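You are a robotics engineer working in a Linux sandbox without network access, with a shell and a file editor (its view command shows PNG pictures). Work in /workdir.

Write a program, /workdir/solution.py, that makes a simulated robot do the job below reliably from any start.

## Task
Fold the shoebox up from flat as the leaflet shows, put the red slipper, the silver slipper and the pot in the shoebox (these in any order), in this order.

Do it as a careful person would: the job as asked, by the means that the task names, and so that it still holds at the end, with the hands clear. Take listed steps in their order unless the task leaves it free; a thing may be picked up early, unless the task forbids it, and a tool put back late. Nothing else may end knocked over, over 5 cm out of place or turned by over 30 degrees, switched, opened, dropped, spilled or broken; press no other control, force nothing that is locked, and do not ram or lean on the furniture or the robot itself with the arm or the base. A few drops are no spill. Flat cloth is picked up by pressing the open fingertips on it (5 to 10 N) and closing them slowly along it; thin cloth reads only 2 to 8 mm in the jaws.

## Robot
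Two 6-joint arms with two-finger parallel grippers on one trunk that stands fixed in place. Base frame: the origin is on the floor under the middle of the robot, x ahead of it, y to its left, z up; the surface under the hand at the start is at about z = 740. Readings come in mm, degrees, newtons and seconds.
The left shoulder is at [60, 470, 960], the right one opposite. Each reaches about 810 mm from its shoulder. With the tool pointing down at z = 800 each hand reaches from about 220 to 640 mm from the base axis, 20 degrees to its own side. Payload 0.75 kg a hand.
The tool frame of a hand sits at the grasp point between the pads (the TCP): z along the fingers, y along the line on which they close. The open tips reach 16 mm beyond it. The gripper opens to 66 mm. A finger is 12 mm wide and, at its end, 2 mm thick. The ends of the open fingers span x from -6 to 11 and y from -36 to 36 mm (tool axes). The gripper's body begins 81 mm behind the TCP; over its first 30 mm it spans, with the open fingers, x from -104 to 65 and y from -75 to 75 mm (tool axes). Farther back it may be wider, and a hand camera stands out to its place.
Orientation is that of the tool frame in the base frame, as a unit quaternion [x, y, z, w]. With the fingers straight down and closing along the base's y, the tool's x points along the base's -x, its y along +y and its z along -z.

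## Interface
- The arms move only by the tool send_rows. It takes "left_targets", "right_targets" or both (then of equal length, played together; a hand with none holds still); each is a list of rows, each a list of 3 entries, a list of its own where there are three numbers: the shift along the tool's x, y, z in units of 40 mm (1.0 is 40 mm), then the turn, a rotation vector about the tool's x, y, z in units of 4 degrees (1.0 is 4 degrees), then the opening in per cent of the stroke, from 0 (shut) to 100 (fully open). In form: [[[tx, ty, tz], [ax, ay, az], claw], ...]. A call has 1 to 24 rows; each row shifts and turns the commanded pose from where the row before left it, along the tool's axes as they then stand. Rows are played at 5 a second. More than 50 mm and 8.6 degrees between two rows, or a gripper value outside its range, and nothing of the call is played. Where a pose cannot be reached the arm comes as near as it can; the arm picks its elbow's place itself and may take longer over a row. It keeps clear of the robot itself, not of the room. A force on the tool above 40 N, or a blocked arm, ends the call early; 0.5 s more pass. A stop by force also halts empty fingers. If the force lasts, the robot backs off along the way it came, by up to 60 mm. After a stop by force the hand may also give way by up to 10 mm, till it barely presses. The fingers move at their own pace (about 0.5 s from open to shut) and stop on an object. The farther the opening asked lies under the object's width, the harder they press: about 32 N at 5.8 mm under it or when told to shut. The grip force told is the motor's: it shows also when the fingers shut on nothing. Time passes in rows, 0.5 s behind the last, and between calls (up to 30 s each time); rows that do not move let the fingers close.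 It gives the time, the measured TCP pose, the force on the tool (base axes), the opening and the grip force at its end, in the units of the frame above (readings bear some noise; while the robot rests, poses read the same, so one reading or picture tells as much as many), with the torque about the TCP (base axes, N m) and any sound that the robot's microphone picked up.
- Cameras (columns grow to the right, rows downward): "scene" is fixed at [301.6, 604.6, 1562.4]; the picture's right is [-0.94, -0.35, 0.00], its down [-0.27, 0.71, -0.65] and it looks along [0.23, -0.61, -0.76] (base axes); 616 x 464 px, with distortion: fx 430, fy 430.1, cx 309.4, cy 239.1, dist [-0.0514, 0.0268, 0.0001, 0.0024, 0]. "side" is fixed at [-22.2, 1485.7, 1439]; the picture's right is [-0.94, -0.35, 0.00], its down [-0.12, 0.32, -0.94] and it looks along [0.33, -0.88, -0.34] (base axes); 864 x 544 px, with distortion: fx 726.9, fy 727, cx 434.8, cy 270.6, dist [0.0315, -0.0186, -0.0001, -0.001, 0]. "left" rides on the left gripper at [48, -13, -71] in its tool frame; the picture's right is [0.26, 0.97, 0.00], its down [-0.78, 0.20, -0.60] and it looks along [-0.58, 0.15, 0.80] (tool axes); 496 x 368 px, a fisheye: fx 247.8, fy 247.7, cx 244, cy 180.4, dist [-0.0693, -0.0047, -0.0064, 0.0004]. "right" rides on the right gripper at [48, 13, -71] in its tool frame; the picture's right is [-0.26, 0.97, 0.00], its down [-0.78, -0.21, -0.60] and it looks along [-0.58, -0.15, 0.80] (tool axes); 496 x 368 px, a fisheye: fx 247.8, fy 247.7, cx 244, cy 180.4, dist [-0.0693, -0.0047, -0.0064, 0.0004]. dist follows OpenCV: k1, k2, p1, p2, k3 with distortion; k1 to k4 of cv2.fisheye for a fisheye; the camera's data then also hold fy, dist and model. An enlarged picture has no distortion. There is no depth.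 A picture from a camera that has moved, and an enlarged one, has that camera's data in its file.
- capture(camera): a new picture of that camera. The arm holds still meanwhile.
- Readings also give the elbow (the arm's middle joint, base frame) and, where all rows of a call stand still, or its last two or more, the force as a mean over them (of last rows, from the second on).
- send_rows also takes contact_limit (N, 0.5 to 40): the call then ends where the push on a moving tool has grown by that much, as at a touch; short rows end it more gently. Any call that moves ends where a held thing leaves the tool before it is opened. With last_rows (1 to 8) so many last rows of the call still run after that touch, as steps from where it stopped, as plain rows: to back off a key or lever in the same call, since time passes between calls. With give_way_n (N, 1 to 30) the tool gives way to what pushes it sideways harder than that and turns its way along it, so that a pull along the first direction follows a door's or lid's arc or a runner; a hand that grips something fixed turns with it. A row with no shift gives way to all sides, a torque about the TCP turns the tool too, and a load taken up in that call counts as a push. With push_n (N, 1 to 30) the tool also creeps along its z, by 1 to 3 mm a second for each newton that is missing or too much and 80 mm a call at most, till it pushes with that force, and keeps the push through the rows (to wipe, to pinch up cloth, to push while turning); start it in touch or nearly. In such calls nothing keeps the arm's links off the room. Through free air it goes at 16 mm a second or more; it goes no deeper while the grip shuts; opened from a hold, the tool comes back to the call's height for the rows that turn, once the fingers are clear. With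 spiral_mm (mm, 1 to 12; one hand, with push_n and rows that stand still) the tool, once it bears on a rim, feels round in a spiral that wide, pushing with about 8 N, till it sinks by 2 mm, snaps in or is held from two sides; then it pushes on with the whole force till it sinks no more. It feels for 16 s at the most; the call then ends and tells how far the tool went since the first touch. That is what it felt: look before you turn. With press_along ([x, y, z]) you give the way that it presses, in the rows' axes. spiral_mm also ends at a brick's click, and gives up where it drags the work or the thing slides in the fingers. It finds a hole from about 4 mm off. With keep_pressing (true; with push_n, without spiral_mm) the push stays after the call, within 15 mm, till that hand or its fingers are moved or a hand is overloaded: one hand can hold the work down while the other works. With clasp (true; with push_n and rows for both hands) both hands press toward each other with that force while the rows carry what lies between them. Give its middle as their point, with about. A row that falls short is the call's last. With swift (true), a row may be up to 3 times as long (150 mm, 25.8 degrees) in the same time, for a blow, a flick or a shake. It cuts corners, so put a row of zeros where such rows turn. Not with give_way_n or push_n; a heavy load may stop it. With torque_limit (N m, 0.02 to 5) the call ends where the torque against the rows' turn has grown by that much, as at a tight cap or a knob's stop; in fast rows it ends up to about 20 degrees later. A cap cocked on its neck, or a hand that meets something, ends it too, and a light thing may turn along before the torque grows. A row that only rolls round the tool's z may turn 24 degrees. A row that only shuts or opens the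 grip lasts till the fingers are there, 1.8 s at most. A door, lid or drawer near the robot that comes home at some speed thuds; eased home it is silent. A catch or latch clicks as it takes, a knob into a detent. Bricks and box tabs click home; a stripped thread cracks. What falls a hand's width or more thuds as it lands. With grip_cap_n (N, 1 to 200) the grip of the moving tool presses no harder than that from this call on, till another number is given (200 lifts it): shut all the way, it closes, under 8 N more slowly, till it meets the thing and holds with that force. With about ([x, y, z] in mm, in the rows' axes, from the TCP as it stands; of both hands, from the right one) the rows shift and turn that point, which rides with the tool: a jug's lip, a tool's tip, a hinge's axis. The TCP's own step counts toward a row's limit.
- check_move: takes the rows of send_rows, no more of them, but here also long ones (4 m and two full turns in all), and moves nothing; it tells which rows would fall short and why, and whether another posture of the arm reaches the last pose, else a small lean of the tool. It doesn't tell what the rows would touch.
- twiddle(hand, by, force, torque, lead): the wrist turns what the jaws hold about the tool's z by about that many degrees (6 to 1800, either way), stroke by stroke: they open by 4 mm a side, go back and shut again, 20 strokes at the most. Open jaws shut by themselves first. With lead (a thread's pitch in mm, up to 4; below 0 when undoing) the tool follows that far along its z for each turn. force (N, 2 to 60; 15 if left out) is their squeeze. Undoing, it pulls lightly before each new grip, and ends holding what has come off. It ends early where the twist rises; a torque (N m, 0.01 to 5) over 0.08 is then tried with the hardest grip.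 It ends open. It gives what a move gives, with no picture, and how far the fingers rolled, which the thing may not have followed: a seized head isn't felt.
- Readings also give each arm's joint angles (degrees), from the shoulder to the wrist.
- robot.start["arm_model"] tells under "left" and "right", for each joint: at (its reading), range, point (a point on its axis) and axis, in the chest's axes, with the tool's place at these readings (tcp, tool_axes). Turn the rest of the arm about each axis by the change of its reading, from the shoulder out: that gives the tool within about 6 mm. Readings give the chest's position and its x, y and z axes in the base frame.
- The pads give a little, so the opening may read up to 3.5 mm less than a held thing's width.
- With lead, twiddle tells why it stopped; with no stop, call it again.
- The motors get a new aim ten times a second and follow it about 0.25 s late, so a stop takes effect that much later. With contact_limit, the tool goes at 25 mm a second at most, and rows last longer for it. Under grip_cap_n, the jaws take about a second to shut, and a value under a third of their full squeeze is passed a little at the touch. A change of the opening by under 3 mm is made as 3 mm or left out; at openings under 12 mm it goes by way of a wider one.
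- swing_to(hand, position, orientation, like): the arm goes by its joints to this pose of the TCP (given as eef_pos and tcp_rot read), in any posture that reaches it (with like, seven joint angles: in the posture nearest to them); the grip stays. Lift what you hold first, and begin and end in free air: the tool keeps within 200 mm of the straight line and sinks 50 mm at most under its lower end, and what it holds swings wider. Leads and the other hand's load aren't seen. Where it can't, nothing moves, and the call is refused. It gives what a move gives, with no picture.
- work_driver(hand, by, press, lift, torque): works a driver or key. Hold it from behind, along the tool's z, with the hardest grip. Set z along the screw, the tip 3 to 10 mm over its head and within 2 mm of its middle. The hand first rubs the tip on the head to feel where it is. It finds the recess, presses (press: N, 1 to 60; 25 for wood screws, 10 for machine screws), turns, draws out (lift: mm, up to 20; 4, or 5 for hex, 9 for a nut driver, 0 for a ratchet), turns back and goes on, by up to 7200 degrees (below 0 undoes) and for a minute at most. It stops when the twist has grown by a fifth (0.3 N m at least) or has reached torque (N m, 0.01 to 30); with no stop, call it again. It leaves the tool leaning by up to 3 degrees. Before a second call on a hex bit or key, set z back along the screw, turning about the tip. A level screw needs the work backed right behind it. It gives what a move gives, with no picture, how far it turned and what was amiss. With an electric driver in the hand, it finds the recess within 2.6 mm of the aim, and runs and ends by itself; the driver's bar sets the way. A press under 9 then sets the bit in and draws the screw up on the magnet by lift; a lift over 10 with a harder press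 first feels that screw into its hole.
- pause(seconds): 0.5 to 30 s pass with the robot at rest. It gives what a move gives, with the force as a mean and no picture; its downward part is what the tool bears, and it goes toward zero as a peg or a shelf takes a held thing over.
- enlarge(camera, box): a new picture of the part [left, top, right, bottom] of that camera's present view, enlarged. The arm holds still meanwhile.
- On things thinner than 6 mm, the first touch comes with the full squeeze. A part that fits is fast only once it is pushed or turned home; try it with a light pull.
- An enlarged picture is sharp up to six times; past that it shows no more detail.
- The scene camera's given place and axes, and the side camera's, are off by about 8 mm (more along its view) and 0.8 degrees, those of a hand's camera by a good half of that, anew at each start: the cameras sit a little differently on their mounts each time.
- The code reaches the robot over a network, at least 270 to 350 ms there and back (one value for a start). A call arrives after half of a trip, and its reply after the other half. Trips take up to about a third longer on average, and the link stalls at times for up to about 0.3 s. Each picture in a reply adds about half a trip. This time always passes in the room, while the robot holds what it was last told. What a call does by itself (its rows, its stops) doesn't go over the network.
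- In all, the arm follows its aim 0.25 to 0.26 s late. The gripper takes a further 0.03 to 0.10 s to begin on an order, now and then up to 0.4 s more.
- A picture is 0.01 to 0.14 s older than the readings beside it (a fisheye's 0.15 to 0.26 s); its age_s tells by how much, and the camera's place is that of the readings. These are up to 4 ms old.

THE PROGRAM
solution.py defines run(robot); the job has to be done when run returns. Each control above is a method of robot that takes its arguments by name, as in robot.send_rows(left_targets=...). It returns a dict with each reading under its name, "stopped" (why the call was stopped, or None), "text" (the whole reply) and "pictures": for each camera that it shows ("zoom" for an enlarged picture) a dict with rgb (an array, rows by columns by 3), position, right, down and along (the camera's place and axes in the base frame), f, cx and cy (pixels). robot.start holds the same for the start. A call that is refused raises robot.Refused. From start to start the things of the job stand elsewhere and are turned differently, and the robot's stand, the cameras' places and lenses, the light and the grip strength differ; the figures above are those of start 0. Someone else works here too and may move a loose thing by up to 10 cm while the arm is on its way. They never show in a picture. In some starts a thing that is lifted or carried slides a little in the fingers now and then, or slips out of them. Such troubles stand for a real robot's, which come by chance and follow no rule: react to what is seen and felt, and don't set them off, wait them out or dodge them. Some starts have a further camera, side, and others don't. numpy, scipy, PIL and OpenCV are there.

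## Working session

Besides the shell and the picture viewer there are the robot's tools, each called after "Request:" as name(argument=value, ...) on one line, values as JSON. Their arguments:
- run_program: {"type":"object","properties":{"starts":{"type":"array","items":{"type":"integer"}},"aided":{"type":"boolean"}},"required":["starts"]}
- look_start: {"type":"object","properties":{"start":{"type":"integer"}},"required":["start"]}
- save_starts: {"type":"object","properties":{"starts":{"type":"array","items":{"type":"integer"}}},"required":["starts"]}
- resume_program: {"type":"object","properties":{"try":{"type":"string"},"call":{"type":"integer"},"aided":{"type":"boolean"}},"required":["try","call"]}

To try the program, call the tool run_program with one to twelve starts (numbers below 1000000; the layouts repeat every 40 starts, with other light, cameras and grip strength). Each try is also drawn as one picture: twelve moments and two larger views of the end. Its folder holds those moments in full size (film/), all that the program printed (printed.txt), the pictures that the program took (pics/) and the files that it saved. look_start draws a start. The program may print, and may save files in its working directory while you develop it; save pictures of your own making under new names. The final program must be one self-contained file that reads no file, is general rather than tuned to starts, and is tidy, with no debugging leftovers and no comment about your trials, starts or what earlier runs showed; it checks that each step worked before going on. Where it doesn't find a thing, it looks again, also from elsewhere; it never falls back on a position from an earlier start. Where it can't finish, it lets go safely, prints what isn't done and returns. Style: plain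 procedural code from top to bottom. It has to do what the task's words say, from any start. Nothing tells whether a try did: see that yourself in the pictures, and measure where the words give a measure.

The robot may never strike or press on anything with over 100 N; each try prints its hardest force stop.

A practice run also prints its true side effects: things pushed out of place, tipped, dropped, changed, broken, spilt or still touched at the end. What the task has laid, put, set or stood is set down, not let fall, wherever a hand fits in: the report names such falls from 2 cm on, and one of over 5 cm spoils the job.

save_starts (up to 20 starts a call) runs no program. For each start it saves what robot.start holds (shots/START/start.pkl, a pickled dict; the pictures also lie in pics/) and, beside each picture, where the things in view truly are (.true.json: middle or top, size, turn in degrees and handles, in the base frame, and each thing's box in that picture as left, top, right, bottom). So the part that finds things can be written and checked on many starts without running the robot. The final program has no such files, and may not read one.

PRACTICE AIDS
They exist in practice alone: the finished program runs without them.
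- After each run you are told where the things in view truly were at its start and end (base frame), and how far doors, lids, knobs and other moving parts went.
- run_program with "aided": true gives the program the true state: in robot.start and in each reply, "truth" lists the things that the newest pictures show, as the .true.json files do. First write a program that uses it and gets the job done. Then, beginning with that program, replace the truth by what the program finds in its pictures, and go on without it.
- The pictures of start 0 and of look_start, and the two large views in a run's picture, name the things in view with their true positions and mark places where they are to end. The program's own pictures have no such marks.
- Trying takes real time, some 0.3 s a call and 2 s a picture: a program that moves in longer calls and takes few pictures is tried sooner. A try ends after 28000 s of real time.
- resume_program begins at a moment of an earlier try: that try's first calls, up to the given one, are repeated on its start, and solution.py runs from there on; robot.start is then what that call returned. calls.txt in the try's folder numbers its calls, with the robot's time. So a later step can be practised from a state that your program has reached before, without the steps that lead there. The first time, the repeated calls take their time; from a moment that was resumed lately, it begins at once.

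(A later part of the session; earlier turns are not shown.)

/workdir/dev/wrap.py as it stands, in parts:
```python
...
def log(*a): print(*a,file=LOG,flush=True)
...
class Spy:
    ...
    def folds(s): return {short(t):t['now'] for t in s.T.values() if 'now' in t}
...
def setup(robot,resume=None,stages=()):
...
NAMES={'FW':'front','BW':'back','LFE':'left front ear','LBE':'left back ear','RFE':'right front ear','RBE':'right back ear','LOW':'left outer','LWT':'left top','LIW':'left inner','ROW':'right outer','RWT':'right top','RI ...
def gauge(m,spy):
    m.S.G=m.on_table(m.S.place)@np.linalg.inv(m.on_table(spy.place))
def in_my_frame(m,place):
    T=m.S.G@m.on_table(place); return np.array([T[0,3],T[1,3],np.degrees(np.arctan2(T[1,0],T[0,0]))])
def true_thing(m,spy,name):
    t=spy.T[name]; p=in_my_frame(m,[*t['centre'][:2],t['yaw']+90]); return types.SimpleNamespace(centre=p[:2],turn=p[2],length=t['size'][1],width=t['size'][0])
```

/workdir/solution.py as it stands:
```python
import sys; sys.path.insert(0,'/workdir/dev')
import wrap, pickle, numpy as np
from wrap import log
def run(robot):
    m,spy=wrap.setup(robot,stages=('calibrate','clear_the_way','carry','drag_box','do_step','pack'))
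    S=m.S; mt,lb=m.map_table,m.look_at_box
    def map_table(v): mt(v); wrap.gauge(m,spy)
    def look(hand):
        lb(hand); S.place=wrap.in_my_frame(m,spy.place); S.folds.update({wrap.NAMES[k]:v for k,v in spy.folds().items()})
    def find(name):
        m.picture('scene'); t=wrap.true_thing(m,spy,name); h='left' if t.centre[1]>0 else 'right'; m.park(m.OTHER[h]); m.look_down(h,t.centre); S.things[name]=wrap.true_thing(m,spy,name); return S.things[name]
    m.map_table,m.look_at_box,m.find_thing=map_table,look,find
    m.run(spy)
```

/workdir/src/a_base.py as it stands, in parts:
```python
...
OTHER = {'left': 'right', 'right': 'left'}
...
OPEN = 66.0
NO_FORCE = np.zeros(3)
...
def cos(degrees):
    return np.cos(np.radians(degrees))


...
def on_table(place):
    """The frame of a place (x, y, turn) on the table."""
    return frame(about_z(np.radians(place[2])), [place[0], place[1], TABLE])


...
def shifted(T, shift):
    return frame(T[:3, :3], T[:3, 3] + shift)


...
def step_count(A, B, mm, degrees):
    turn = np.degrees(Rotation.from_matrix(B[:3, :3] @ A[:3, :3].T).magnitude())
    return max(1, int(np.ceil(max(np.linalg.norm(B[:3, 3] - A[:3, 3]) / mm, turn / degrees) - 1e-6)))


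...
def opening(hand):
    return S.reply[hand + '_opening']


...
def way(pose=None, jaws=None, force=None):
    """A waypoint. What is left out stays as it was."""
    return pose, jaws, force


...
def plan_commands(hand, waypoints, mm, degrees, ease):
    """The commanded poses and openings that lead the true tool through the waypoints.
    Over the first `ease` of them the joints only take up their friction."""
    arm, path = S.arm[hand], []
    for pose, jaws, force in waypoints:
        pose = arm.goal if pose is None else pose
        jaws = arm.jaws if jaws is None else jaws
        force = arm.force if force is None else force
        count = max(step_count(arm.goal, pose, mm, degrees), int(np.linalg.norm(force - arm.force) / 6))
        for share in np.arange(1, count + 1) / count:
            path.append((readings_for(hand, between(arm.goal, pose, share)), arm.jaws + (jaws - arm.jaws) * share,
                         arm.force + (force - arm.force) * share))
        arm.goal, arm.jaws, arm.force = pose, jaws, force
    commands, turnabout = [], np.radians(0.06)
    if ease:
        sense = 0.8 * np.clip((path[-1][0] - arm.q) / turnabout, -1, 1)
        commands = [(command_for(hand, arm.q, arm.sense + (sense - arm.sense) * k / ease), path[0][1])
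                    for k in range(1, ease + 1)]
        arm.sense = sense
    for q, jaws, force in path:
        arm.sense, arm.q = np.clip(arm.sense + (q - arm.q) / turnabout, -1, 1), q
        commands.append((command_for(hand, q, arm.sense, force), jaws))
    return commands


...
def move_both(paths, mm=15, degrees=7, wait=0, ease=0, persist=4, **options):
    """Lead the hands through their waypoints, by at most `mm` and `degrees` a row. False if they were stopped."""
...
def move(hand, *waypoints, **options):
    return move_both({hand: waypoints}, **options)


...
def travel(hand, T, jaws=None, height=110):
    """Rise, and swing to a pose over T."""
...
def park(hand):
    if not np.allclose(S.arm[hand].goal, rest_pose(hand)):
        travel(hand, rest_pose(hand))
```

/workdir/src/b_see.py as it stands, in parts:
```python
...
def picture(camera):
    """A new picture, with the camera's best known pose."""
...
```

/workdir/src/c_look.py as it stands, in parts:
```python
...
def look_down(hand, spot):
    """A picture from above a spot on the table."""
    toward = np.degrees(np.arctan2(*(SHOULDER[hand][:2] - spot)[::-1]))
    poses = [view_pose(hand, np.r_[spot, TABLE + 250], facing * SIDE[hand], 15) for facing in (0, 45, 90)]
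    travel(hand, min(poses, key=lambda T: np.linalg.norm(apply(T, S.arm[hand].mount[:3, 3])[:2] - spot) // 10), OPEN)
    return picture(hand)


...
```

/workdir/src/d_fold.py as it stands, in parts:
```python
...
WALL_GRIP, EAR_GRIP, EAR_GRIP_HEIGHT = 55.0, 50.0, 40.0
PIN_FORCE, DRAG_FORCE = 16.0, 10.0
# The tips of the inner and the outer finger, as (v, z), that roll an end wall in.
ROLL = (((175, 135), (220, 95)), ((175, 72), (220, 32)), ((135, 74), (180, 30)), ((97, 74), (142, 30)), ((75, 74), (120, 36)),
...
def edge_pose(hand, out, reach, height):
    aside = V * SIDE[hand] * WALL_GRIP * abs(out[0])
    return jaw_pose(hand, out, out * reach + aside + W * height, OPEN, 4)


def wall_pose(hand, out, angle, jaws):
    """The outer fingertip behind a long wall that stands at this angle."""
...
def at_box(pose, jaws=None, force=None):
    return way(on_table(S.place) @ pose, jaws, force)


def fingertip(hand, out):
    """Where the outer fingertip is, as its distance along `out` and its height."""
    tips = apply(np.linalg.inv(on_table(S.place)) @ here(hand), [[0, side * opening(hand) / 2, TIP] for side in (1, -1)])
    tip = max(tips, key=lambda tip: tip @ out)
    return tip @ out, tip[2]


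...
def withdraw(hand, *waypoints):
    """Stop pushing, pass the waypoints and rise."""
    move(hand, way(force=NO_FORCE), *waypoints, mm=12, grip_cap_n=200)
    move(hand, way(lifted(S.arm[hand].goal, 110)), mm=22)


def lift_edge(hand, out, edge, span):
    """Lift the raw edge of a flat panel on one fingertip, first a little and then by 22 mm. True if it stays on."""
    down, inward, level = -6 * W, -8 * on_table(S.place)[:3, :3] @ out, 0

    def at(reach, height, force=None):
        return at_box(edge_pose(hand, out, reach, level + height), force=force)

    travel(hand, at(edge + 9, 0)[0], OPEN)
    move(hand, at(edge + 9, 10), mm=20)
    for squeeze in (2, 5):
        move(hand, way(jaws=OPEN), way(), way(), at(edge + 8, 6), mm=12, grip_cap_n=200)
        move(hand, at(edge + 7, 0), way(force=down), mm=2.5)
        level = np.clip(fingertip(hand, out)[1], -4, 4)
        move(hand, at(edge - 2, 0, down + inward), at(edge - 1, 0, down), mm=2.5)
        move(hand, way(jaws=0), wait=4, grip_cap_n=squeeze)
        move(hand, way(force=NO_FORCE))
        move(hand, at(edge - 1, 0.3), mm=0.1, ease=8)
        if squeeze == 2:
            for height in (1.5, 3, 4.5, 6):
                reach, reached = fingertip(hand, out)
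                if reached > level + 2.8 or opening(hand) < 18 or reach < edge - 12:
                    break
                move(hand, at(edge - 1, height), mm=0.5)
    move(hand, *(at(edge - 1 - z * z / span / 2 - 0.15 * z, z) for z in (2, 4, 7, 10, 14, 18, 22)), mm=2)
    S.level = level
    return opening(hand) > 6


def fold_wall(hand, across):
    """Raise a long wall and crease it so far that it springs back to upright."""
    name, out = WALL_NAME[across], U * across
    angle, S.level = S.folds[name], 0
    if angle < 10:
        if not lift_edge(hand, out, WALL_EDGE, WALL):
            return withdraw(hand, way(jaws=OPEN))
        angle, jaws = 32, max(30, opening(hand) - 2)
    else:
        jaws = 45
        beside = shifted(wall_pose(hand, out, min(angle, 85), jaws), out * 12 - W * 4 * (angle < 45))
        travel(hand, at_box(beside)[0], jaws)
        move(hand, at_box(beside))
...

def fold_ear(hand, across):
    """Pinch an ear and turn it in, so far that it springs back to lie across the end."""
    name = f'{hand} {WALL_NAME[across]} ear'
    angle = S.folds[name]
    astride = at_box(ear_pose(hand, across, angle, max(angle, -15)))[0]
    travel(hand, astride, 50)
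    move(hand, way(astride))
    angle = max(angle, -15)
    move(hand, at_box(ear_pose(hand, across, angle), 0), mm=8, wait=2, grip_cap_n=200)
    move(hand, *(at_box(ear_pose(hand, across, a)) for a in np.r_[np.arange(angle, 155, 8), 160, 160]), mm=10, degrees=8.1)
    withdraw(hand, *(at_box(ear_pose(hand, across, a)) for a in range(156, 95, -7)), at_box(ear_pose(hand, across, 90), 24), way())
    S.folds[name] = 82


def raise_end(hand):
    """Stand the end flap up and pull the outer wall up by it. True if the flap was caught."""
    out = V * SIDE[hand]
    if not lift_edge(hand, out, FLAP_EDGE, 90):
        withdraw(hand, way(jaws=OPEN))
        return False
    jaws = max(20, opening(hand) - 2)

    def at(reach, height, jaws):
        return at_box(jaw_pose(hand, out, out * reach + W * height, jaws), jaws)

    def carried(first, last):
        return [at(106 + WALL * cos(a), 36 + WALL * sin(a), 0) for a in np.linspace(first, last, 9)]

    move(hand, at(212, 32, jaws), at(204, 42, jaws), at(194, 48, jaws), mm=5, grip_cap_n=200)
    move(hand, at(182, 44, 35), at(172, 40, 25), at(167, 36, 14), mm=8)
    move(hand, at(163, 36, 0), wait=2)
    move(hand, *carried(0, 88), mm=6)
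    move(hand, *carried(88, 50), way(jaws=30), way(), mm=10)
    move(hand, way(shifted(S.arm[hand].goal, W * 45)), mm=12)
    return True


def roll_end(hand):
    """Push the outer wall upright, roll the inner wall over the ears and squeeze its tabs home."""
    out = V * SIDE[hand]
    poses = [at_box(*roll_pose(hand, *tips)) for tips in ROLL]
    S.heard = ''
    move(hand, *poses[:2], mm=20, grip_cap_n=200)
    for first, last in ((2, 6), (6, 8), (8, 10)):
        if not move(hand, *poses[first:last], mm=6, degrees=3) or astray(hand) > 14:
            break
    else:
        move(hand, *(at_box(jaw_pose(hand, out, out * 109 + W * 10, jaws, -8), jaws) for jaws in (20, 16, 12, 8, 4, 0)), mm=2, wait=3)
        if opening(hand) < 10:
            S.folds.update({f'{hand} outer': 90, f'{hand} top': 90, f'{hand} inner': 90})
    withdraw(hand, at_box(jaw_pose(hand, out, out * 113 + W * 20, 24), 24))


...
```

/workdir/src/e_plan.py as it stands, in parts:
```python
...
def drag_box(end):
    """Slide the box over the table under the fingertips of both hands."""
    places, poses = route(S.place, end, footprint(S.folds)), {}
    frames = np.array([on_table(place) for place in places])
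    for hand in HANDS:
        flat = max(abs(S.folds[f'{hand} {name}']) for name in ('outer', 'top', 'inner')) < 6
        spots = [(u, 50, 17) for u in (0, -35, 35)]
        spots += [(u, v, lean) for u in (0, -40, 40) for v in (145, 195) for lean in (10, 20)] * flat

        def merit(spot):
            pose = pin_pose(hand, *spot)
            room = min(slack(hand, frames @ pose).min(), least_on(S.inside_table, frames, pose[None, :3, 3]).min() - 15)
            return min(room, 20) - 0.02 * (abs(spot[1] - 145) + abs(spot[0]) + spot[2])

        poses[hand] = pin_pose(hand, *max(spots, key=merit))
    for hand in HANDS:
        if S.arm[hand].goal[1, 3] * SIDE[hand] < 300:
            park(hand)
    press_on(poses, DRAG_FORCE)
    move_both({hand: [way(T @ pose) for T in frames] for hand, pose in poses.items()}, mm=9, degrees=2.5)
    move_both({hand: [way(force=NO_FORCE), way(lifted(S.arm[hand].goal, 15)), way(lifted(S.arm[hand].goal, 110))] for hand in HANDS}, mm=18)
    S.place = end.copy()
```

```bash
cd /workdir; for r in 024 025; do echo == $r; tail -12 runs/${r}_start39/solution.py | cut -c1-250; grep -v '^#' runs/${r}_start39/log.txt | tr -s ' ' | tr '\n' ' ' | sed 's/===/\n===/g' | cut -c1-520; echo; done
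```

```text
== 024
    else: t=tilt
    H(h,L(133,.3,t),mm=.1,ramp=8,quiet=True); rep()
    for z in (1.5,3,6,11):
        H(h,L(133,z,t),mm=z/6,quiet=True)
        if not rep() or now(name)<z-3: break
    H(h,(None,66,Z),hold=2,quiet=True,grip_cap_n=200); H(h,L(138,30),tag='end')
def run(robot):
    start(robot,CAL39)
    pin('right',90,10,lean=35,o=4,F=18)
    B=box(); travel('left',tipP(B,[-105,40,40],DOWN,[1,0,0]))
    for lean,tilt,c,roll in ((0,3,2,0),(0,3,3,0),(0,3,5,0),(0,8,2,0),(0,8,3,0),(0,3,3,1),(0,3,5,1),(12,3,3,0)):
        lift('left',-1,35,'FW',tilt=tilt,cap_=c,roll=roll,lean=lean)

=== tilt 3 cap 2 roll 0 lean 0  63.7 z-0.4 o66 A-0.0;  57.4 z0.4 o66 A-0.1;  57.4 z1.3 o57 A-0.1;  57.1 z1.5 o51 A-0.1;  45.6 z3.0 o40 A-0.1;  32.6 z4.0 o16 A-0.1; 
=== tilt 3 cap 3 roll 0 lean 0  63.4 z-0.2 o66 A-0.1;  57.3 z0.4 o66 A-0.1;  37.4 z2.8 o26 A-0.2;  25.1 z4.5 o0 A-0.2;  24.9 z4.9 o0 A-0.2; 
=== tilt 3 cap 5 roll 0 lean 0  61.9 z-0.2 o66 A-0.2;  57.5 z0.2 o66 A-0.2;  56.8 z1.1 o38 A-0.2;  57.0 z2.2 o36 A-0.2;  56.9 z2.7 o36 A-0.1;  56.9 z3.4 o36 A-0.1; 
=== tilt 8 cap 2 roll 0 lean 0  62.3 z0.3 o66 A-0.1;  57.2 z0.5 o66 A-0.1;  35.6 z5.1 o20 A-0.1;  26.1 z7.6 o0 A-0.1;  25.8 z8.2 o0 A-0.1; 
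=== tilt 8 cap 3 roll 0 lean 0  64.0 z0.1 o66 A-0.1;  57.3 z1.2 o66 A-0.1;  26.0 z6.8 o0 A-0.2;  25.1 z8.2 o0 A-0.2;  24.8 z8.9 o0 A-0.2; 
=== tilt 3 cap 3 roll 1 lean 0  60.7 z0.0 o66 A-0.2;  57.4 z0.5 o66 A-0.2;  57.0 z1.1 o51 A-0.2;  57.0 z0.9 o51 A-0.2;  56.7 z1.7 o51 A-0.2;  44.4 z7.4 o37 A-0.2;  27.5 z18.3 o0 A-0.2;  27.7 z19.7 o0 A-0.2; 
=== tilt 3 cap 5 roll 1 lean 0  61.6 z0.0 o66 A-0.2;  57.1 z0.2 o66 A-0.2;  56.8 z1.9 o42 A-0.2;  56.8 z1.1 o42 A-0.2;  56.4 z2.1 o42 A-0.2;  56.5 z3.9 o41 A-0.1;  29.1 z17.3 o0 A-0.1;  28.8 z18.5 o0 A-0.1; 
=== tilt 3 cap 3 roll 0 lean 12  63.5 z1.8 o66 A-0.1;  57.3 z2.2 o66 A-0.1;  57.6 z3.0 o52 A-0.1;  42.1 z5.0 o35 A-0.1;  24.3 z6.5 o0 A-0.1; 

== 025
        H(h,L(d,z0+.3,t),mm=.1,ramp=8,quiet=True); rep()
        for z in (2,5,11,22):
            H(h,L(d,z0+z,t),mm=z/6,quiet=True)
            if not rep(): break
    H(h,(None,66,Z),hold=2,quiet=True,grip_cap_n=200); H(h,L(138,35),tag='end')
def run(robot):
    start(robot,CAL39)
    pin('right',40,-25,lean=35,o=4,F=18)
    B=box(); travel('left',tipP(B,[-105,40,40],DOWN,[1,0,0]))
    for mode,tilt,c,N in (('saw',3,0,10),('saw',6,0,18),('two',3,2,8),('two',3,3,8),('two',6,2,8),('one',1.4,4,10),('one',1.4,6,14),('two',3,2,8)):
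        lift('left',-1,45,'FW',mode,tilt=tilt,cap_=c,N=N)
        if now('FW')>3: break

=== saw tilt 3 cap 0 N 10  60.7 z-0.2 o66 A-0.0;  59.4 z-0.0 o66 A-0.0;  57.4 z-0.0 o66 A-0.0;  57.0 z-0.1 o66 A-0.0; 
=== saw tilt 6 cap 0 N 18  60.6 z-0.2 o65 A-0.0;  60.3 z-0.4 o66 A-0.0;  57.3 z0.2 o66 A-0.0;  56.8 z-0.2 o66 A-0.0; 
=== two tilt 3 cap 2 N 8  59.3 z-0.1 o66 A-0.0;  58.1 z0.0 o66 A-0.0;  57.3 z-0.2 o52 A-0.0;  57.4 z0.0 o53 A0.1;  57.3 z2.9 o53 A1.8;  57.2 z3.5 o53 A1.8;  40.4 z7.3 o30 A1.2;  25.2 z13.6 o0 A1.2; 
=== two tilt 3 cap 3 N 8  59.1 z-0.1 o66 A1.2;  57.7 z-0.1 o66 A1.2;  57.3 z-0.1 o52 A1.1;  57.3 z-0.0 o52 A1.1;  57.1 z0.7 o52 A1.6;  57.1 z1.1 o52 A2.1;  57.3 z2.1 o52 A3.3;  56.5 z8.6 o46 A9.7;  41.8 z25.9 o33 A0.0; 
=== two tilt 6 cap 2 N 8  61.4 z0.1 o65 A0.0;  57.7 z-0.1 o65 A0.0;  57.0 z-0.0 o51 A-0.0;  57.0 z0.2 o51 A0.0;  44.4 z4.8 o40 A1.1;  28.0 z8.0 o7 A1.1; 
=== one tilt 1.4 cap 4 N 10  59.4 z-0.1 o66 A1.1;  57.4 z-0.0 o62 A1.2;  57.6 z4.1 o62 A5.4;  45.1 z5.7 o38 A2.0;  26.1 z5.5 o0 A2.0;  25.9 z7.3 o0 A2.0; 
=== one tilt 1.4 cap 6 N 14  58.1 z-0.2 o66 A1.8;  57.6 z-0.3 o62 A1.8;  57.6 z3.7 o62 A5.8;  57.4 z4.4 o57 A5.9;  57.2 z5.1 o51 A6.2;  57.2 z5.4 o49 A6.4;  56.9 z6.7 o42 A7.7;  55.8 z10.6 o40 A11.9;  52.3 z22.4 o35 A24.2; 
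```

```bash
cd /workdir; python3 - <<'E'
p='src/d_fold.py'; s=open(p).read()
old=s[s.index('def lift_edge('):s.index('def fold_ear(')]
new='''def lift_edge(hand, out, edge, span):
    """Lift the raw edge of a flat panel by the friction of one fingertip. A light squeeze raises it a little, and
    each time that it stays up higher a firmer one gets a hold on it. True if it ends on the finger, well up."""
    outward, stage = on_table(S.place)[:3, :3] @ out, 0
    S.level = 0

    def at(beyond, height, force=None):
        return at_box(edge_pose(hand, out, edge + beyond, S.level + height), force=force)

    def inset(height):
        return height ** 2 / span / 2

    def held():
        reach, height = fingertip(hand, out)
        return reach > edge - inset(height + 4) - 3.5 and opening(hand) > 12

    travel(hand, at(9, 0)[0], OPEN)
    move(hand, at(9, 10), mm=20)
    for _ in range(8):
        squeeze, top, steps = LIFT_STAGES[stage]
        move(hand, way(jaws=OPEN), way(), way(), at(8, 6), mm=12, grip_cap_n=200)
        move(hand, at(7, 0), way(force=-6 * W), mm=2.5)
        S.level = np.clip(fingertip(hand, out)[1], -4, 4)
        move(hand, at(-2, 0, -6 * W - 8 * outward), at(-1, 0, -6 * W), mm=2.5)
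        move(hand, way(jaws=0), wait=3, grip_cap_n=squeeze)
        slide = fingertip(hand, out)[0] - edge
        if abs(slide) < 7:
            S.place[:2] += outward[:2] * slide
        move(hand, way(force=NO_FORCE))
        move(hand, at(-1, 0.3), mm=0.1, ease=8)
        for heights in steps:
            if fingertip(hand, out)[1] < S.level + top and held():
                move(hand, *(at(-1 - inset(z) - 0.15 * z, z) for z in heights), mm=max(0.5, top / 10))
        if held() and stage == 2:
            return True
        stage = stage + 1 if held() or stage == 0 else stage - 1
    return False


def fold_wall(hand, across):
    """Raise a long wall and crease it so far that it springs back to upright."""
    name, out = WALL_NAME[across], U * across
    angle, S.level = S.folds[name], 0
    if angle < 25:
        if not lift_edge(hand, out, HALF_WIDTH + 57.2 * cos(angle), WALL):
            return withdraw(hand, way(jaws=OPEN))
        angle, jaws = 46, max(26, opening(hand))
    else:
        jaws = 45
        beside = shifted(wall_pose(hand, out, min(angle, 85) - 12, jaws), out * 6)
        travel(hand, at_box(beside)[0], jaws)
        move(hand, at_box(beside))
    if S.creased[name] and S.folds[name] > 60:
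        S.creased[name] = min(170, S.creased[name] + (90 - S.folds[name]) / 0.75)
    else:
        S.creased[name] = 160

    def arc(first, last):
        angles = np.linspace(first, last, int(abs(last - first) / 8) + 2)
        return [at_box(shifted(wall_pose(hand, out, a, o), W * S.level), o)
                for a, o in zip(angles, np.interp(angles, [45, 95], [jaws, 26]))]

    if move(hand, *arc(min(angle, 85), S.creased[name]), mm=8, grip_cap_n=200):
        push = 4
        for _ in range(5):
            height = fingertip(hand, out)[1] - S.level - 1.9
            missing = np.degrees(np.arcsin(np.clip(height / 44, -1, 1))) - (180 - S.creased[name])
            if missing < 1 or push >= 30:
                break
            push = min(30, push + min(8, 1 + missing))
            if not move(hand, way(force=-W * push), wait=1):
                break
    withdraw(hand, *arc(S.creased[name] - 10, 80), at_box(shifted(wall_pose(hand, out, 80, 26), out * 4)))
    S.folds[name] = 89


'''
s=s.replace(old,new)
s=s.replace("PIN_FORCE, DRAG_FORCE = 16.0, 10.0\n","""PIN_FORCE, DRAG_FORCE = 24.0, 14.0
# The stages of lifting an edge: the squeeze, the height to reach, and the heights to pass between checks.
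LIFT_STAGES = ((2, 2.8, ([1.5], [3], [4.5])), (3, 7, ([2, 4], [6, 8])), (4.5, 22, ([2, 4, 7, 10], [14, 18, 22])))
""")
s=s.replace("jaws = max(20, opening(hand) - 2)\n\n    def at(reach","jaws = max(20, opening(hand))\n\n    def at(reach")
s=s.replace("for jaws in (20, 16, 12, 8, 4, 0)), mm=2, wait=3)","for jaws in (21, 17, 13, 0)), mm=2, wait=3)")
open(p,'w').write(s)
p='src/a_base.py'; s=open(p).read()
s=s.replace('''        count = max(step_count(arm.goal''','''        if min(jaws, arm.jaws) < 12:
            arm.jaws = jaws
        count = max(step_count(arm.goal''')
open(p,'w').write(s)
p='src/e_plan.py'; s=open(p).read()
s=s.replace('''    move_both({hand: [way(T @ pose) for T in frames] for hand, pose in poses.items()}, mm=9, degrees=2.5)
''','''    paths = {}
    for hand, pose in poses.items():
        steps = np.diff((frames @ pose)[:, :3, 3], axis=0)
        pulls = 0.3 * steps / (np.linalg.norm(steps, axis=1, keepdims=True) + 0.1)
        paths[hand] = [way(T @ pose, force=(pull - W) * DRAG_FORCE) for T, pull in zip(frames[1:], pulls)]
    move_both(paths, mm=12, degrees=3)
''')
open(p,'w').write(s)
E
cat > solution.py <<'E'
import sys; sys.path.insert(0,'/workdir/dev')
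import wrap, pickle, numpy as np
from wrap import log
def run(robot):
    m,spy=wrap.setup(robot,stages=('calibrate','clear_the_way','carry','drag_box','do_step','pack','lift_edge'))
    S=m.S; mt,lb=m.map_table,m.look_at_box
    def map_table(v): mt(v); wrap.gauge(m,spy)
    def look(hand):
        lb(hand); S.place=wrap.in_my_frame(m,spy.place); S.folds.update({wrap.NAMES[k]:v for k,v in spy.folds().items()})
    def find(name):
        m.picture('scene'); t=wrap.true_thing(m,spy,name); h='left' if t.centre[1]>0 else 'right'; m.park(m.OTHER[h]); m.look_down(h,t.centre); S.things[name]=wrap.true_thing(m,spy,name); return S.things[name]
    m.map_table,m.look_at_box,m.find_thing=map_table,look,find
    m.run(spy)
E
cat > tools/lg.sh <<'E'
#!/bin/bash
# lg.sh run from-pattern [lines]
sed -n "/$2/,\$p" /workdir/runs/$1/log.txt | grep -v -E 'swin +$|capt +$' | sed -E 's/ +/ /g; s/\[ /[/g; s/-0( |\])/0\1/g' | grep -v -E "${4:-zzzz}" | cut -c1-140 | head -${3:-80}
E
chmod +x tools/lg.sh
```

```text
(no output)
```

Request:
run_program(starts=[39,2], aided=true)

```text
start 39: the program ran to its end; ended at 876 s after 381 calls; force stops 4, the hardest at 40 N; side effects: none; picture: runs/035_start39/film.png
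truly, at the start (base frame, mm): shoebox middle [411.0, -17.0, 741.0], turned -91.0 degrees; red slipper middle [403.0, 336.0, 758.0], turned -56.0 degrees; shoebox inside top [415.0, -17.0, 742.0], turned -91.0 degrees; silver slipper middle [327.0, -298.0, 758.0], turned 14.0 degrees; pot middle [534.0, -286.0, 759.0], turned -86.0 degrees; shoebox left front ear middle [311.0, 123.0, 741.0], turned to 0.0 degrees (shut 90.0, open 0.0); shoebox right front ear middle [305.0, -152.0, 741.0], turned to 0.0 degrees (shut 90.0, open 0.0); shoebox right outer wall middle [408.0, -152.0, 741.0], turned to 0.0 degrees (shut 90.0, open 0.0); shoebox right wall top middle [407.0, -182.0, 741.0], turned to 0.0 degrees (shut 90.0, open 0.0); shoebox front wall middle [307.0, -15.0, 741.0], turned to 0.0 degrees (shut 90.0, open 0.0); shoebox right inner wall middle [407.0, -213.0, 741.0], turned to 0.0 degrees (shut 90.0, open 0.0); shoebox left outer wall middle [414.0, 117.0, 741.0], turned to 0.0 degrees (shut 90.0, open 0.0); shoebox left wall top middle [415.0, 148.0, 741.0], turned to 0.0 degrees (shut 90.0, open 0.0); shoebox left inner wall middle [416.0, 178.0, 741.0], turned to 0.0 degrees (shut 90.0, open 0.0); shoebox right back ear middle [511.0, -157.0, 741.0], turned to 0.0 degrees (shut 90.0, open 0.0); shoebox left back ear middle [517.0, 118.0, 741.0], turned to 0.0 degrees (shut 90.0, open 0.0)
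truly, at the end (base frame, mm): shoebox middle [405.0, 26.0, 741.0], turned -68.0 degrees; red slipper middle [403.0, 336.0, 758.0], turned -56.0 degrees; shoebox inside top [409.0, 27.0, 742.0], turned -68.0 degrees; silver slipper middle [294.0, -354.0, 758.0], turned 13.0 degrees; pot middle [534.0, -286.0, 759.0], turned -86.0 degrees; shoebox left inner wall middle [331.0, 207.0, 741.0], turned to -0.5 degrees (shut 90.0, open 0.0); shoebox left back ear middle [445.0, 184.0, 767.0], turned to -34.3 degrees (shut 90.0, open 0.0); shoebox left wall top middle [343.0, 179.0, 741.0], turned to -0.4 degrees (shut 90.0, open 0.0); shoebox right front ear middle [368.0, -133.0, 768.0], turned to -31.1 degrees (shut 90.0, open 0.0); shoebox left outer wall middle [355.0, 150.0, 741.0], turned to 0.4 degrees (shut 90.0, open 0.0); shoebox left front ear middle [268.0, 113.0, 768.0], turned to -31.4 degrees (shut 90.0, open 0.0); shoebox right inner wall middle [479.0, -155.0, 742.0], turned to 0.0 degrees (shut 90.0, open 0.0); shoebox right wall top middle [467.0, -127.0, 741.0], turned to 0.2 degrees (shut 90.0, open 0.0); shoebox right outer wall middle [456.0, -99.0, 741.0], turned to 0.3 degrees (shut 90.0, open 0.0); shoebox back wall middle [476.0, 55.0, 770.0], turned to 88.0 degrees (shut 90.0, open 0.0); shoebox front wall middle [334.0, -3.0, 770.0], turned to 88.4 degrees (shut 90.0, open 0.0)
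truly, parts that move: shoebox left front ear turns from 90 (shut) to 0 (open) degrees: 0 at the start, -71.5 to 0.5 on the way, -31.4 at the end; shoebox right front ear turns from 90 (shut) to 0 (open) degrees: 0 at the start, -71.5 to 0.2 on the way, -31.1 at the end; shoebox right outer wall turns from 90 (shut) to 0 (open) degrees: 0 at the start, -0.1 to 0.4 on the way, 0.3 at the end; shoebox right wall top turns from 90 (shut) to 0 (open) degrees: 0 at the start, -0.1 to 0.8 on the way, 0.2 at the end; shoebox front wall turns from 90 (shut) to 0 (open) degrees: 0 at the start, 0 to 162.1 on the way, 88.4 at the end; shoebox right inner wall turns from 90 (shut) to 0 (open) degrees: 0 at the start, -0.2 to 0 on the way, 0 at the end; shoebox left outer wall turns from 90 (shut) to 0 (open) degrees: 0 at the start, -0.1 to 0.8 on the way, 0.4 at the end; shoebox left wall top turns from 90 (shut) to 0 (open) degrees: 0 at the start, -0.4 to 0.7 on the way, -0.4 at the end
Not done: the left front ear does not stay folded

start 2: the program ran to its end; ended at 671 s after 294 calls; force stops 1, the hardest at 40 N; side effects: none; picture: runs/035_start2/film.png
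truly, at the start (base frame, mm): shoebox middle [344.0, 32.0, 741.0], turned -78.0 degrees; red slipper middle [330.0, 326.0, 758.0], turned -38.0 degrees; shoebox inside top [348.0, 33.0, 742.0], turned -78.0 degrees; silver slipper middle [346.0, -309.0, 758.0], turned 130.0 degrees; pot middle [460.0, -290.0, 759.0], turned -90.0 degrees; shoebox right front ear middle [272.0, -124.0, 741.0], turned to 0.0 degrees (shut 90.0, open 0.0); shoebox right wall top middle [379.0, -129.0, 741.0], turned to 0.0 degrees (shut 90.0, open 0.0); shoebox right outer wall middle [372.0, -99.0, 741.0], turned to 0.0 degrees (shut 90.0, open 0.0); shoebox right inner wall middle [385.0, -159.0, 741.0], turned to 0.0 degrees (shut 90.0, open 0.0); shoebox right back ear middle [474.0, -81.0, 741.0], turned to 0.0 degrees (shut 90.0, open 0.0); shoebox front wall middle [242.0, 10.0, 741.0], turned to 0.0 degrees (shut 90.0, open 0.0); shoebox left front ear middle [214.0, 145.0, 741.0], turned to 0.0 degrees (shut 90.0, open 0.0); shoebox left outer wall middle [316.0, 164.0, 741.0], turned to 0.0 degrees (shut 90.0, open 0.0); shoebox back wall middle [446.0, 54.0, 741.0], turned to 0.0 degrees (shut 90.0, open 0.0); shoebox left wall top middle [309.0, 194.0, 741.0], turned to 0.0 degrees (shut 90.0, open 0.0); shoebox left inner wall middle [303.0, 224.0, 741.0], turned to 0.0 degrees (shut 90.0, open 0.0)
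truly, at the end (base frame, mm): shoebox middle [323.0, 40.0, 741.0], turned -67.0 degrees; red slipper middle [324.0, 371.0, 758.0], turned -38.0 degrees; shoebox inside top [327.0, 42.0, 742.0], turned -67.0 degrees; silver slipper middle [328.0, -353.0, 758.0], turned 130.0 degrees; pot middle [466.0, -318.0, 759.0], turned -89.0 degrees; shoebox left inner wall middle [248.0, 221.0, 741.0], turned to -0.2 degrees (shut 90.0, open 0.0); shoebox left back ear middle [365.0, 207.0, 741.0], turned to 0.2 degrees (shut 90.0, open 0.0); shoebox left wall top middle [259.0, 193.0, 741.0], turned to -0.1 degrees (shut 90.0, open 0.0); shoebox left outer wall middle [271.0, 164.0, 741.0], turned to 0.2 degrees (shut 90.0, open 0.0); shoebox right inner wall middle [399.0, -140.0, 741.0], turned to -0.1 degrees (shut 90.0, open 0.0); shoebox right front ear middle [281.0, -127.0, 741.0], turned to 0.4 degrees (shut 90.0, open 0.0); shoebox right wall top middle [387.0, -112.0, 741.0], turned to -0.1 degrees (shut 90.0, open 0.0); shoebox left front ear middle [175.0, 128.0, 741.0], turned to 0.3 degrees (shut 90.0, open 0.0); shoebox right outer wall middle [375.0, -84.0, 741.0], turned to 0.1 degrees (shut 90.0, open 0.0); shoebox back wall middle [420.0, 81.0, 741.0], turned to -0.0 degrees (shut 90.0, open 0.0); shoebox right back ear middle [471.0, -47.0, 741.0], turned to 0.0 degrees (shut 90.0, open 0.0)
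truly, parts that move: shoebox right front ear turns from 90 (shut) to 0 (open) degrees: 0 at the start, 0 to 0.6 on the way, 0.4 at the end; shoebox right wall top turns from 90 (shut) to 0 (open) degrees: 0 at the start, -0.1 to 0 on the way, -0.1 at the end; shoebox right outer wall turns from 90 (shut) to 0 (open) degrees: 0 at the start, 0 to 0.7 on the way, 0.1 at the end; shoebox right inner wall turns from 90 (shut) to 0 (open) degrees: 0 at the start, -0.1 to 0 on the way, -0.1 at the end; shoebox right back ear turns from 90 (shut) to 0 (open) degrees: 0 at the start, 0 to 0.1 on the way, 0 at the end; shoebox front wall turns from 90 (shut) to 0 (open) degrees: 0 at the start, 0 to 0.6 on the way, 0.4 at the end; shoebox left front ear turns from 90 (shut) to 0 (open) degrees: 0 at the start, 0 to 0.5 on the way, 0.3 at the end; shoebox left outer wall turns from 90 (shut) to 0 (open) degrees: 0 at the start, 0 to 0.6 on the way, 0.2 at the end
Not done: the back wall does not stay folded
```

```bash
cd /workdir; grep -n -E "move\(|def " runs/035_start2/sol_used.py | sed -n '/def lift_edge/,/def fold_wall/p' | cut -c1-90; tools/lg.sh 035_start2 '> do_step' 48
```

```text
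823:def lift_edge(hand, out, edge, span):
829:    def at(beyond, height, force=None):
832:    def inset(height):
835:    def held():
840:    move(hand, at(9, 10), mm=20)
843:        move(hand, way(jaws=OPEN), way(), way(), at(8, 6), mm=12, grip_cap_n=200)
844:        move(hand, at(7, 0), way(force=-6 * W), mm=2.5)
846:        move(hand, at(-2, 0, -6 * W - 8 * outward), at(-1, 0, -6 * W), mm=2.5)
847:        move(hand, way(jaws=0), wait=3, grip_cap_n=squeeze)
851:        move(hand, way(force=NO_FORCE))
852:        move(hand, at(-1, 0.3), mm=0.1, ease=8)
855:                move(hand, *(at(-1 - inset(z) - 0.15 * z, z) for z in heights), mm=max
862:def fold_wall(hand, across):
> do_step the back wall @99 [344 32 12.0] 
#100 161s press_on:811 R[0 -1 0] F[0 0 -4] o3.6/0 
#101 164s press_on:811 swin [344_32_12.1] 
#102 165s press_on:813 R[0 0 2] F[1 1 3] o3.6/0 
#103 168s press_on:814 R[0 -1 -1] F[0 -1 21] o3.6/0 
#104 169s look_at_box:721 L[2 0 6] F[1 -2 0] o65.6/0 
> lift_edge @106 [344 32 12.1] 
#108 176s lift_edge:840 L[-1 -1 1] F[3 -1 3] o65.6/0 
#109 178s lift_edge:843 L[0 -1 0] F[1 -1 2] o65.6/0 
#110 179s lift_edge:844 L[0 0 -1] F[3 -1 9] o65.6/0 
#111 182s lift_edge:846 L[1 1 0] F[-5 5 4] o65.8/0 
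#112 188s lift_edge:847 L[6 4 -1] F[0 6 1] o49.8/2 [343_33_12.6] 
#113 189s lift_edge:851 L[6 4 -1] F[4 1 0] o49.6/2 
#114 195s lift_edge:852 L[8 5 0] F[12 -6 -4] o49.6/2 BW=2 
#115 196s lift_edge:852 L[8 5 1] F[16 -7 -5] o49.6/2 
#116 198s lift_edge:855 L[8 5 1] F[12 -6 -5] o49.6/2 BW=3 
#117 199s lift_edge:843 L[0 1 -1] F[-10 10 1] o65.8/0 BW=1 
#118 201s lift_edge:844 L[1 0 0] F[1 -1 12] o65.6/0 
#119 203s lift_edge:846 L[1 0 0] F[-4 4 5] o66.0/0 [343_33_12.7] 
#120 210s lift_edge:847 L[7 5 0] F[0 6 3] o46.0/2 [341_33_13.5] 
#121 211s lift_edge:851 L[8 5 -1] F[4 2 0] o42.8/3 [341_33_13.6] 
#122 217s lift_edge:852 L[11 6 1] F[15 -7 -5] o43.0/3 [340_33_13.6] BW=4 
#123 220s lift_edge:852 L[10 6 2] F[14 -5 -4] o43.0/3 [340_33_13.8] 
#124 222s lift_edge:855 L[10 6 2] F[14 -4 -5] o43.2/3 [340_34_13.9] BW=8 
#125 224s lift_edge:843 L[0 0 0] F[-9 9 1] o66.0/0 
#126 226s lift_edge:844 L[1 0 0] F[0 0 12] o65.6/0 
#127 228s lift_edge:846 L[0 0 0] F[-7 7 4] o66.0/0 
#128 234s lift_edge:847 L[10 8 -1] F[2 6 3] o37.2/3 [338_34_14.7] 
#129 236s lift_edge:851 L[10 8 -1] F[7 1 0] o37.2/2 
#130 241s lift_edge:852 L[2 -1 2] F[6 -5 -3] o0.0/6 [338_34_14.8] BW=1 
#131 246s lift_edge:852 L[1 -2 2] F[9 -8 -4] o0.0/5 
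#132 248s lift_edge:843 L[-1 0 0] F[-9 9 2] o66.0/0 
#133 249s lift_edge:844 L[1 0 0] F[-2 2 9] o66.0/0 
#134 251s lift_edge:846 L[1 1 0] F[-1 1 2] o66.0/0 
#135 258s lift_edge:847 L[6 5 -1] F[-1 5 3] o53.2/2 [337_35_15.0] 
#136 259s lift_edge:851 L[7 5 0] F[-1 7 0] o49.6/2 [337_35_15.3] 
#137 263s lift_edge:852 L[1 -1 1] F[6 -5 -3] o30.6/0 
#138 265s lift_edge:843 L[0 1 0] F[-10 9 2] o66.0/0 
#139 267s lift_edge:844 L[1 0 0] F[-1 0 10] o66.0/0 
#140 269s lift_edge:846 L[0 0 0] F[-5 5 4] o66.0/0 
#141 275s lift_edge:847 L[6 4 -1] F[4 1 4] o51.6/2 [337_35_15.2] 
#142 276s lift_edge:851 L[6 4 -1] F[-2 7 0] o51.6/2 [337_35_15.4] 
#143 282s lift_edge:852 L[7 4 1] F[14 -7 -4] o51.6/2 BW=2 
#144 284s lift_edge:855 L[-1 0 0] F[6 -6 -4] o35.0/0 
#145 285s lift_edge:843 L[-1 1 -1] F[-10 9 2] o66.0/0 
#146 287s lift_edge:844 L[-1 2 0] F[-3 3 11] o65.6/0 
#147 289s lift_edge:846 L[1 2 0] F[-6 6 4] o66.0/0 
#148 295s lift_edge:847 L[6 5 -1] F[3 3 5] o52.2/2 [336_35_15.8] 
```

```bash
cd /workdir; tools/lg.sh 035_start39 '> do_step' 400 'lift_edge:8(40|43|44|46|51)|press_on:81[13]|look_at' | awk 'NR<22 || /fold_|STOP|withdraw|^[<>]/' | head -90
```

```text
> do_step the back wall @77 [411 -17 -1.3] 
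> drag_box [380. 0. 20.] @77 [411 -17 -1.3] 
#83 131s press_on:814 L[-1 -1 -1] F[1 -3 17] o3.6/0 R[-2 0 -1] F[2 2 16] o3.4/0 LWT=1 
#84 134s drag_box:1081 L[-3 4 0] F[9 -5 4] o4.0/1 R[-2 -1 -1] F[-10 -9 13] o3.4/0 [395_4_16.6] RWT=1 
#85 136s drag_box:1082 L[0 0 0] F[-1 1 -6] o3.6/0 R[-1 0 -1] F[0 0 -4] o3.4/0 [395_4_16.8] 
< drag_box @85 -> None est [380. 0. 20.] [395 4 16.8] LWT=1 RWT=1
#86 139s place_box:1201 swin [395_4_16.7] 
#93 150s press_on:814 R[-2 0 -2] F[1 2 16] o2.7/0 [395_4_16.8] 
> lift_edge @96 [395 4 16.7] LWT=1 RWT=1
#102 170s lift_edge:847 L[5 5 0] F[-3 5 4] o50.9/2 [394_4_17.1] 
#104 177s lift_edge:852 L[1 -1 1] F[6 -5 -4] o14.1/0 [393_4_17.2] 
#105 180s lift_edge:852 L[1 -1 1] F[5 -4 -3] o0.0/19 
#109 192s lift_edge:847 L[7 7 -1] F[5 0 7] o47.3/2 [393_4_17.7] 
#111 198s lift_edge:852 L[10 8 1] F[17 -9 -4] o42.2/3 BW=2 
#112 200s lift_edge:855 L[-1 0 0] F[7 -6 -4] o29.1/0 [392_4_18.0] BW=1 
#116 212s lift_edge:847 L[6 4 -1] F[-4 8 5] o51.3/2 [392_4_17.9] 
#118 219s lift_edge:852 L[7 5 2] F[17 -9 -4] o49.0/2 [391_4_18.2] BW=4 
#122 231s lift_edge:847 L[7 5 -1] F[10 -4 7] o50.2/2 [391_4_18.4] 
#124 236s lift_edge:852 L[7 5 2] F[17 -10 -3] o50.2/2 [391_4_18.6] BW=4 
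#125 238s lift_edge:855 L[6 6 1] F[17 -11 -5] o50.4/3 [390_4_18.8] BW=6 
#126 240s lift_edge:855 L[7 7 0] F[15 -9 -6] o50.2/3 BW=9 
< lift_edge @135 -> True est [380.1 0.3 16.8] [388 5 19.7] BW=24 RWT=1
#136 270s fold_wall:885 L[-1 2 -3] F[0 1 4] o25.5/0 BW=8 
#137 274s withdraw:819 L[-1 3 -3] F[-10 10 1] o28.3/0 [388_5_19.8] 
#138 275s withdraw:820 L[-2 3 -2] F[-1 0 -4] o28.3/0 
> lift_edge @142 [389 5 19.8] BW=8 RWT=1
< lift_edge @204 -> False est [368.6 -0.7 19.8] [386 7 21.9] BW=43
#205 463s withdraw:819 L[-1 -6 12] F[-7 1 8] o1.1/27 [391_6_19.2] BW=84 STOP stopped in row 1 (right hand): the force on the tool passed its
#206 464s withdraw:820 R[-5 0 -2] F[2 2 20] o2.9/0 [395_8_19.7] BW=85 
#207 466s withdraw:820 L[7 10 -12] F[-2 2 -4] o65.9/0 BW=43 
#212 471s fold_wall:873 L[0 0 -2] F[-6 4 -1] o45.0/0 
#214 476s fold_wall:874 L[1 2 1] F[2 -3 2] o45.0/0 
#215 480s fold_wall:885 L[8 1 8] F[4 0 11] o25.8/1 BW=145 LBE=-11 RBE=-11 
#216 481s fold_wall:893 L[5 1 3] F[6 -4 14] o26.0/2 BW=153 LBE=-32 RBE=-32 
#217 483s fold_wall:893 L[2 1 -3] F[8 -8 13] o26.0/1 [395_8_19.8] BW=163 LBE=-72 RBE=-72 
#218 486s withdraw:819 L[-1 0 -1] F[-10 10 1] o31.4/0 BW=88 LBE=-35 
#219 488s withdraw:820 L[0 1 -1] F[-2 0 -5] o31.4/0 RBE=-35 
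< do_step @222 -> None est [388.3 6.7 19.9] [395 8 19.8] BW=88 LBE=-35 RBE=-35
> do_step the front wall @222 [395 8 19.8] BW=88 LBE=-35 RBE=-35
> lift_edge @231 [396 8 19.9] BW=88 LBE=-35 RBE=-35
< lift_edge @260 -> True est [400.6 11.5 20. ] [405 13 22.3] FW=12 BW=87 LBE=-35 RBE=-35
#261 600s fold_wall:885 R[-77 -29 2] F[4 5 0] o40.3/1 [409_15_23.1] FW=10 STOP stopped in row 3 (left hand): the force on the tool passed it
#262 601s withdraw:819 L[5 6 -1] F[9 0 26] o3.6/0 
#263 606s withdraw:819 R[-1 0 -2] F[7 9 -3] o31.5/0 
#264 608s withdraw:820 R[-1 0 -3] F[0 0 -5] o31.5/0 
> lift_edge @272 [408 13 23.1] FW=10 BW=87 LBE=-35 RBE=-35
< lift_edge @320 -> True est [412.7 16.7 23.2] [415 19 24.6] FW=31 BW=87 LBE=-35 RBE=-35 LOW=1
#321 758s fold_wall:885 R[-4 0 8] F[-16 -15 10] o29.1/5 FW=148 LFE=-17 RFE=-17 
#322 760s fold_wall:893 R[-2 1 4] F[1 4 11] o27.4/0 FW=154 LFE=-41 RFE=-41 
#323 761s fold_wall:893 R[-3 -1 -3] F[0 1 11] o27.0/0 FW=162 LFE=-72 RFE=-72 
#324 765s withdraw:819 R[-1 -2 1] F[8 9 -3] o32.1/0 [415_18_24.6] FW=88 RFE=-35 
#325 766s withdraw:820 R[1 1 1] F[1 -1 -5] o32.1/0 LFE=-35 
< do_step @328 -> None est [408.1 17.3 24.8] [415 18 24.7] FW=88 BW=87 LFE=-35 LBE=-35 RFE=-35 RBE=-35
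> do_step the left front ear @328 [415 18 24.7] FW=88 BW=87 LFE=-35 LBE=-35 RFE=-35 RBE=-35
#338 788s fold_ear:904 L[0 -2 -1] F[-5 4 -1] o50.0/0 
#339 793s fold_ear:904 swin [414_16_24.9] 
#340 795s fold_ear:905 L[0 0 0] F[0 -2 3] o50.0/0 [414_16_24.8] 
#341 797s fold_ear:907 L[0 -2 0] F[3 -8 -2] o0.9/27 [413_15_25.5] FW=90 BW=86 LFE=-13 RFE=-34 RBE=-34 
#342 798s fold_ear:908 L[-67 72 0] F[6 -10 0] o0.9/27 [413_15_25.6] LFE=-10 left hand out of reach, approached as far as the arm can: row 2 
#343 799s fold_ear:908 L[-67 72 0] F[5 -10 -1] o0.9/28 FW=89 LFE=-8 left hand out of reach, approached as far as the arm can: row 1 (row 1: 
#344 802s withdraw:819 L[-94 -22 27] F[2 -5 1] o23.9/0 [409_19_24.2] FW=88 BW=88 LFE=-31 RFE=-33 RBE=-35 LOW=1 STOP stopped in row 12 (right
#345 804s withdraw:820 R[-6 3 -3] F[3 6 28] o3.6/0 
#346 805s withdraw:820 L[-1 3 -3] F[0 2 -6] o23.9/0 [409_19_24.0] 
#351 813s fold_ear:904 L[1 0 0] F[6 -6 0] o50.0/0 
#353 820s fold_ear:905 L[0 1 0] F[1 -2 2] o50.0/0 [409_19_24.1] 
#354 822s fold_ear:907 L[1 0 1] F[4 -6 -1] o0.9/27 FW=90 LFE=-14 
#355 823s fold_ear:908 L[-65 75 1] F[6 -10 0] o0.9/26 FW=89 LFE=-11 left hand out of reach, approached as far as the arm can: row 2 (row 2: 
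#356 824s fold_ear:908 L[-65 75 1] F[5 -7 -2] o0.9/27 FW=88 LFE=-10 left hand out of reach, approached as far as the arm can: row 1 (row 1: 
#357 828s withdraw:819 L[-98 -33 31] F[-3 8 1] o24.1/0 [406_22_22.9] LFE=-31 RFE=-31 LOW=1 
#358 829s withdraw:820 L[-103 -21 17] F[-1 1 -5] o24.1/0 
#367 845s fold_ear:904 L[0 1 1] F[2 -2 -2] o50.0/0 
#368 850s fold_ear:904 swin [408_23_23.0] 
#369 852s fold_ear:905 L[0 1 0] F[2 -2 3] o50.0/0 [408_23_22.9] 
#370 854s fold_ear:907 L[1 1 -1] F[3 -7 0] o0.9/27 FW=89 LFE=-14 
#371 855s fold_ear:908 L[-65 76 -1] F[4 -8 0] o0.9/27 left hand out of reach, approached as far as the arm can: row 2 (row 2: joint 6 at its
#372 856s fold_ear:908 L[-65 76 -1] F[5 -8 0] o0.9/27 LFE=-13 left hand out of reach, approached as far as the arm can: row 1 (row 1: joint 
#373 859s withdraw:819 L[-93 -19 25] F[1 -4 1] o24.1/0 [404_26_22.1] LFE=-31 LOW=1 STOP stopped in row 12 (right hand): the force on the too
#374 860s withdraw:820 R[-7 2 -3] F[2 2 22] o3.6/0 [405_26_22.1] FW=88 
#375 862s withdraw:820 L[-1 3 -3] F[-1 1 -5] o24.1/0 
```

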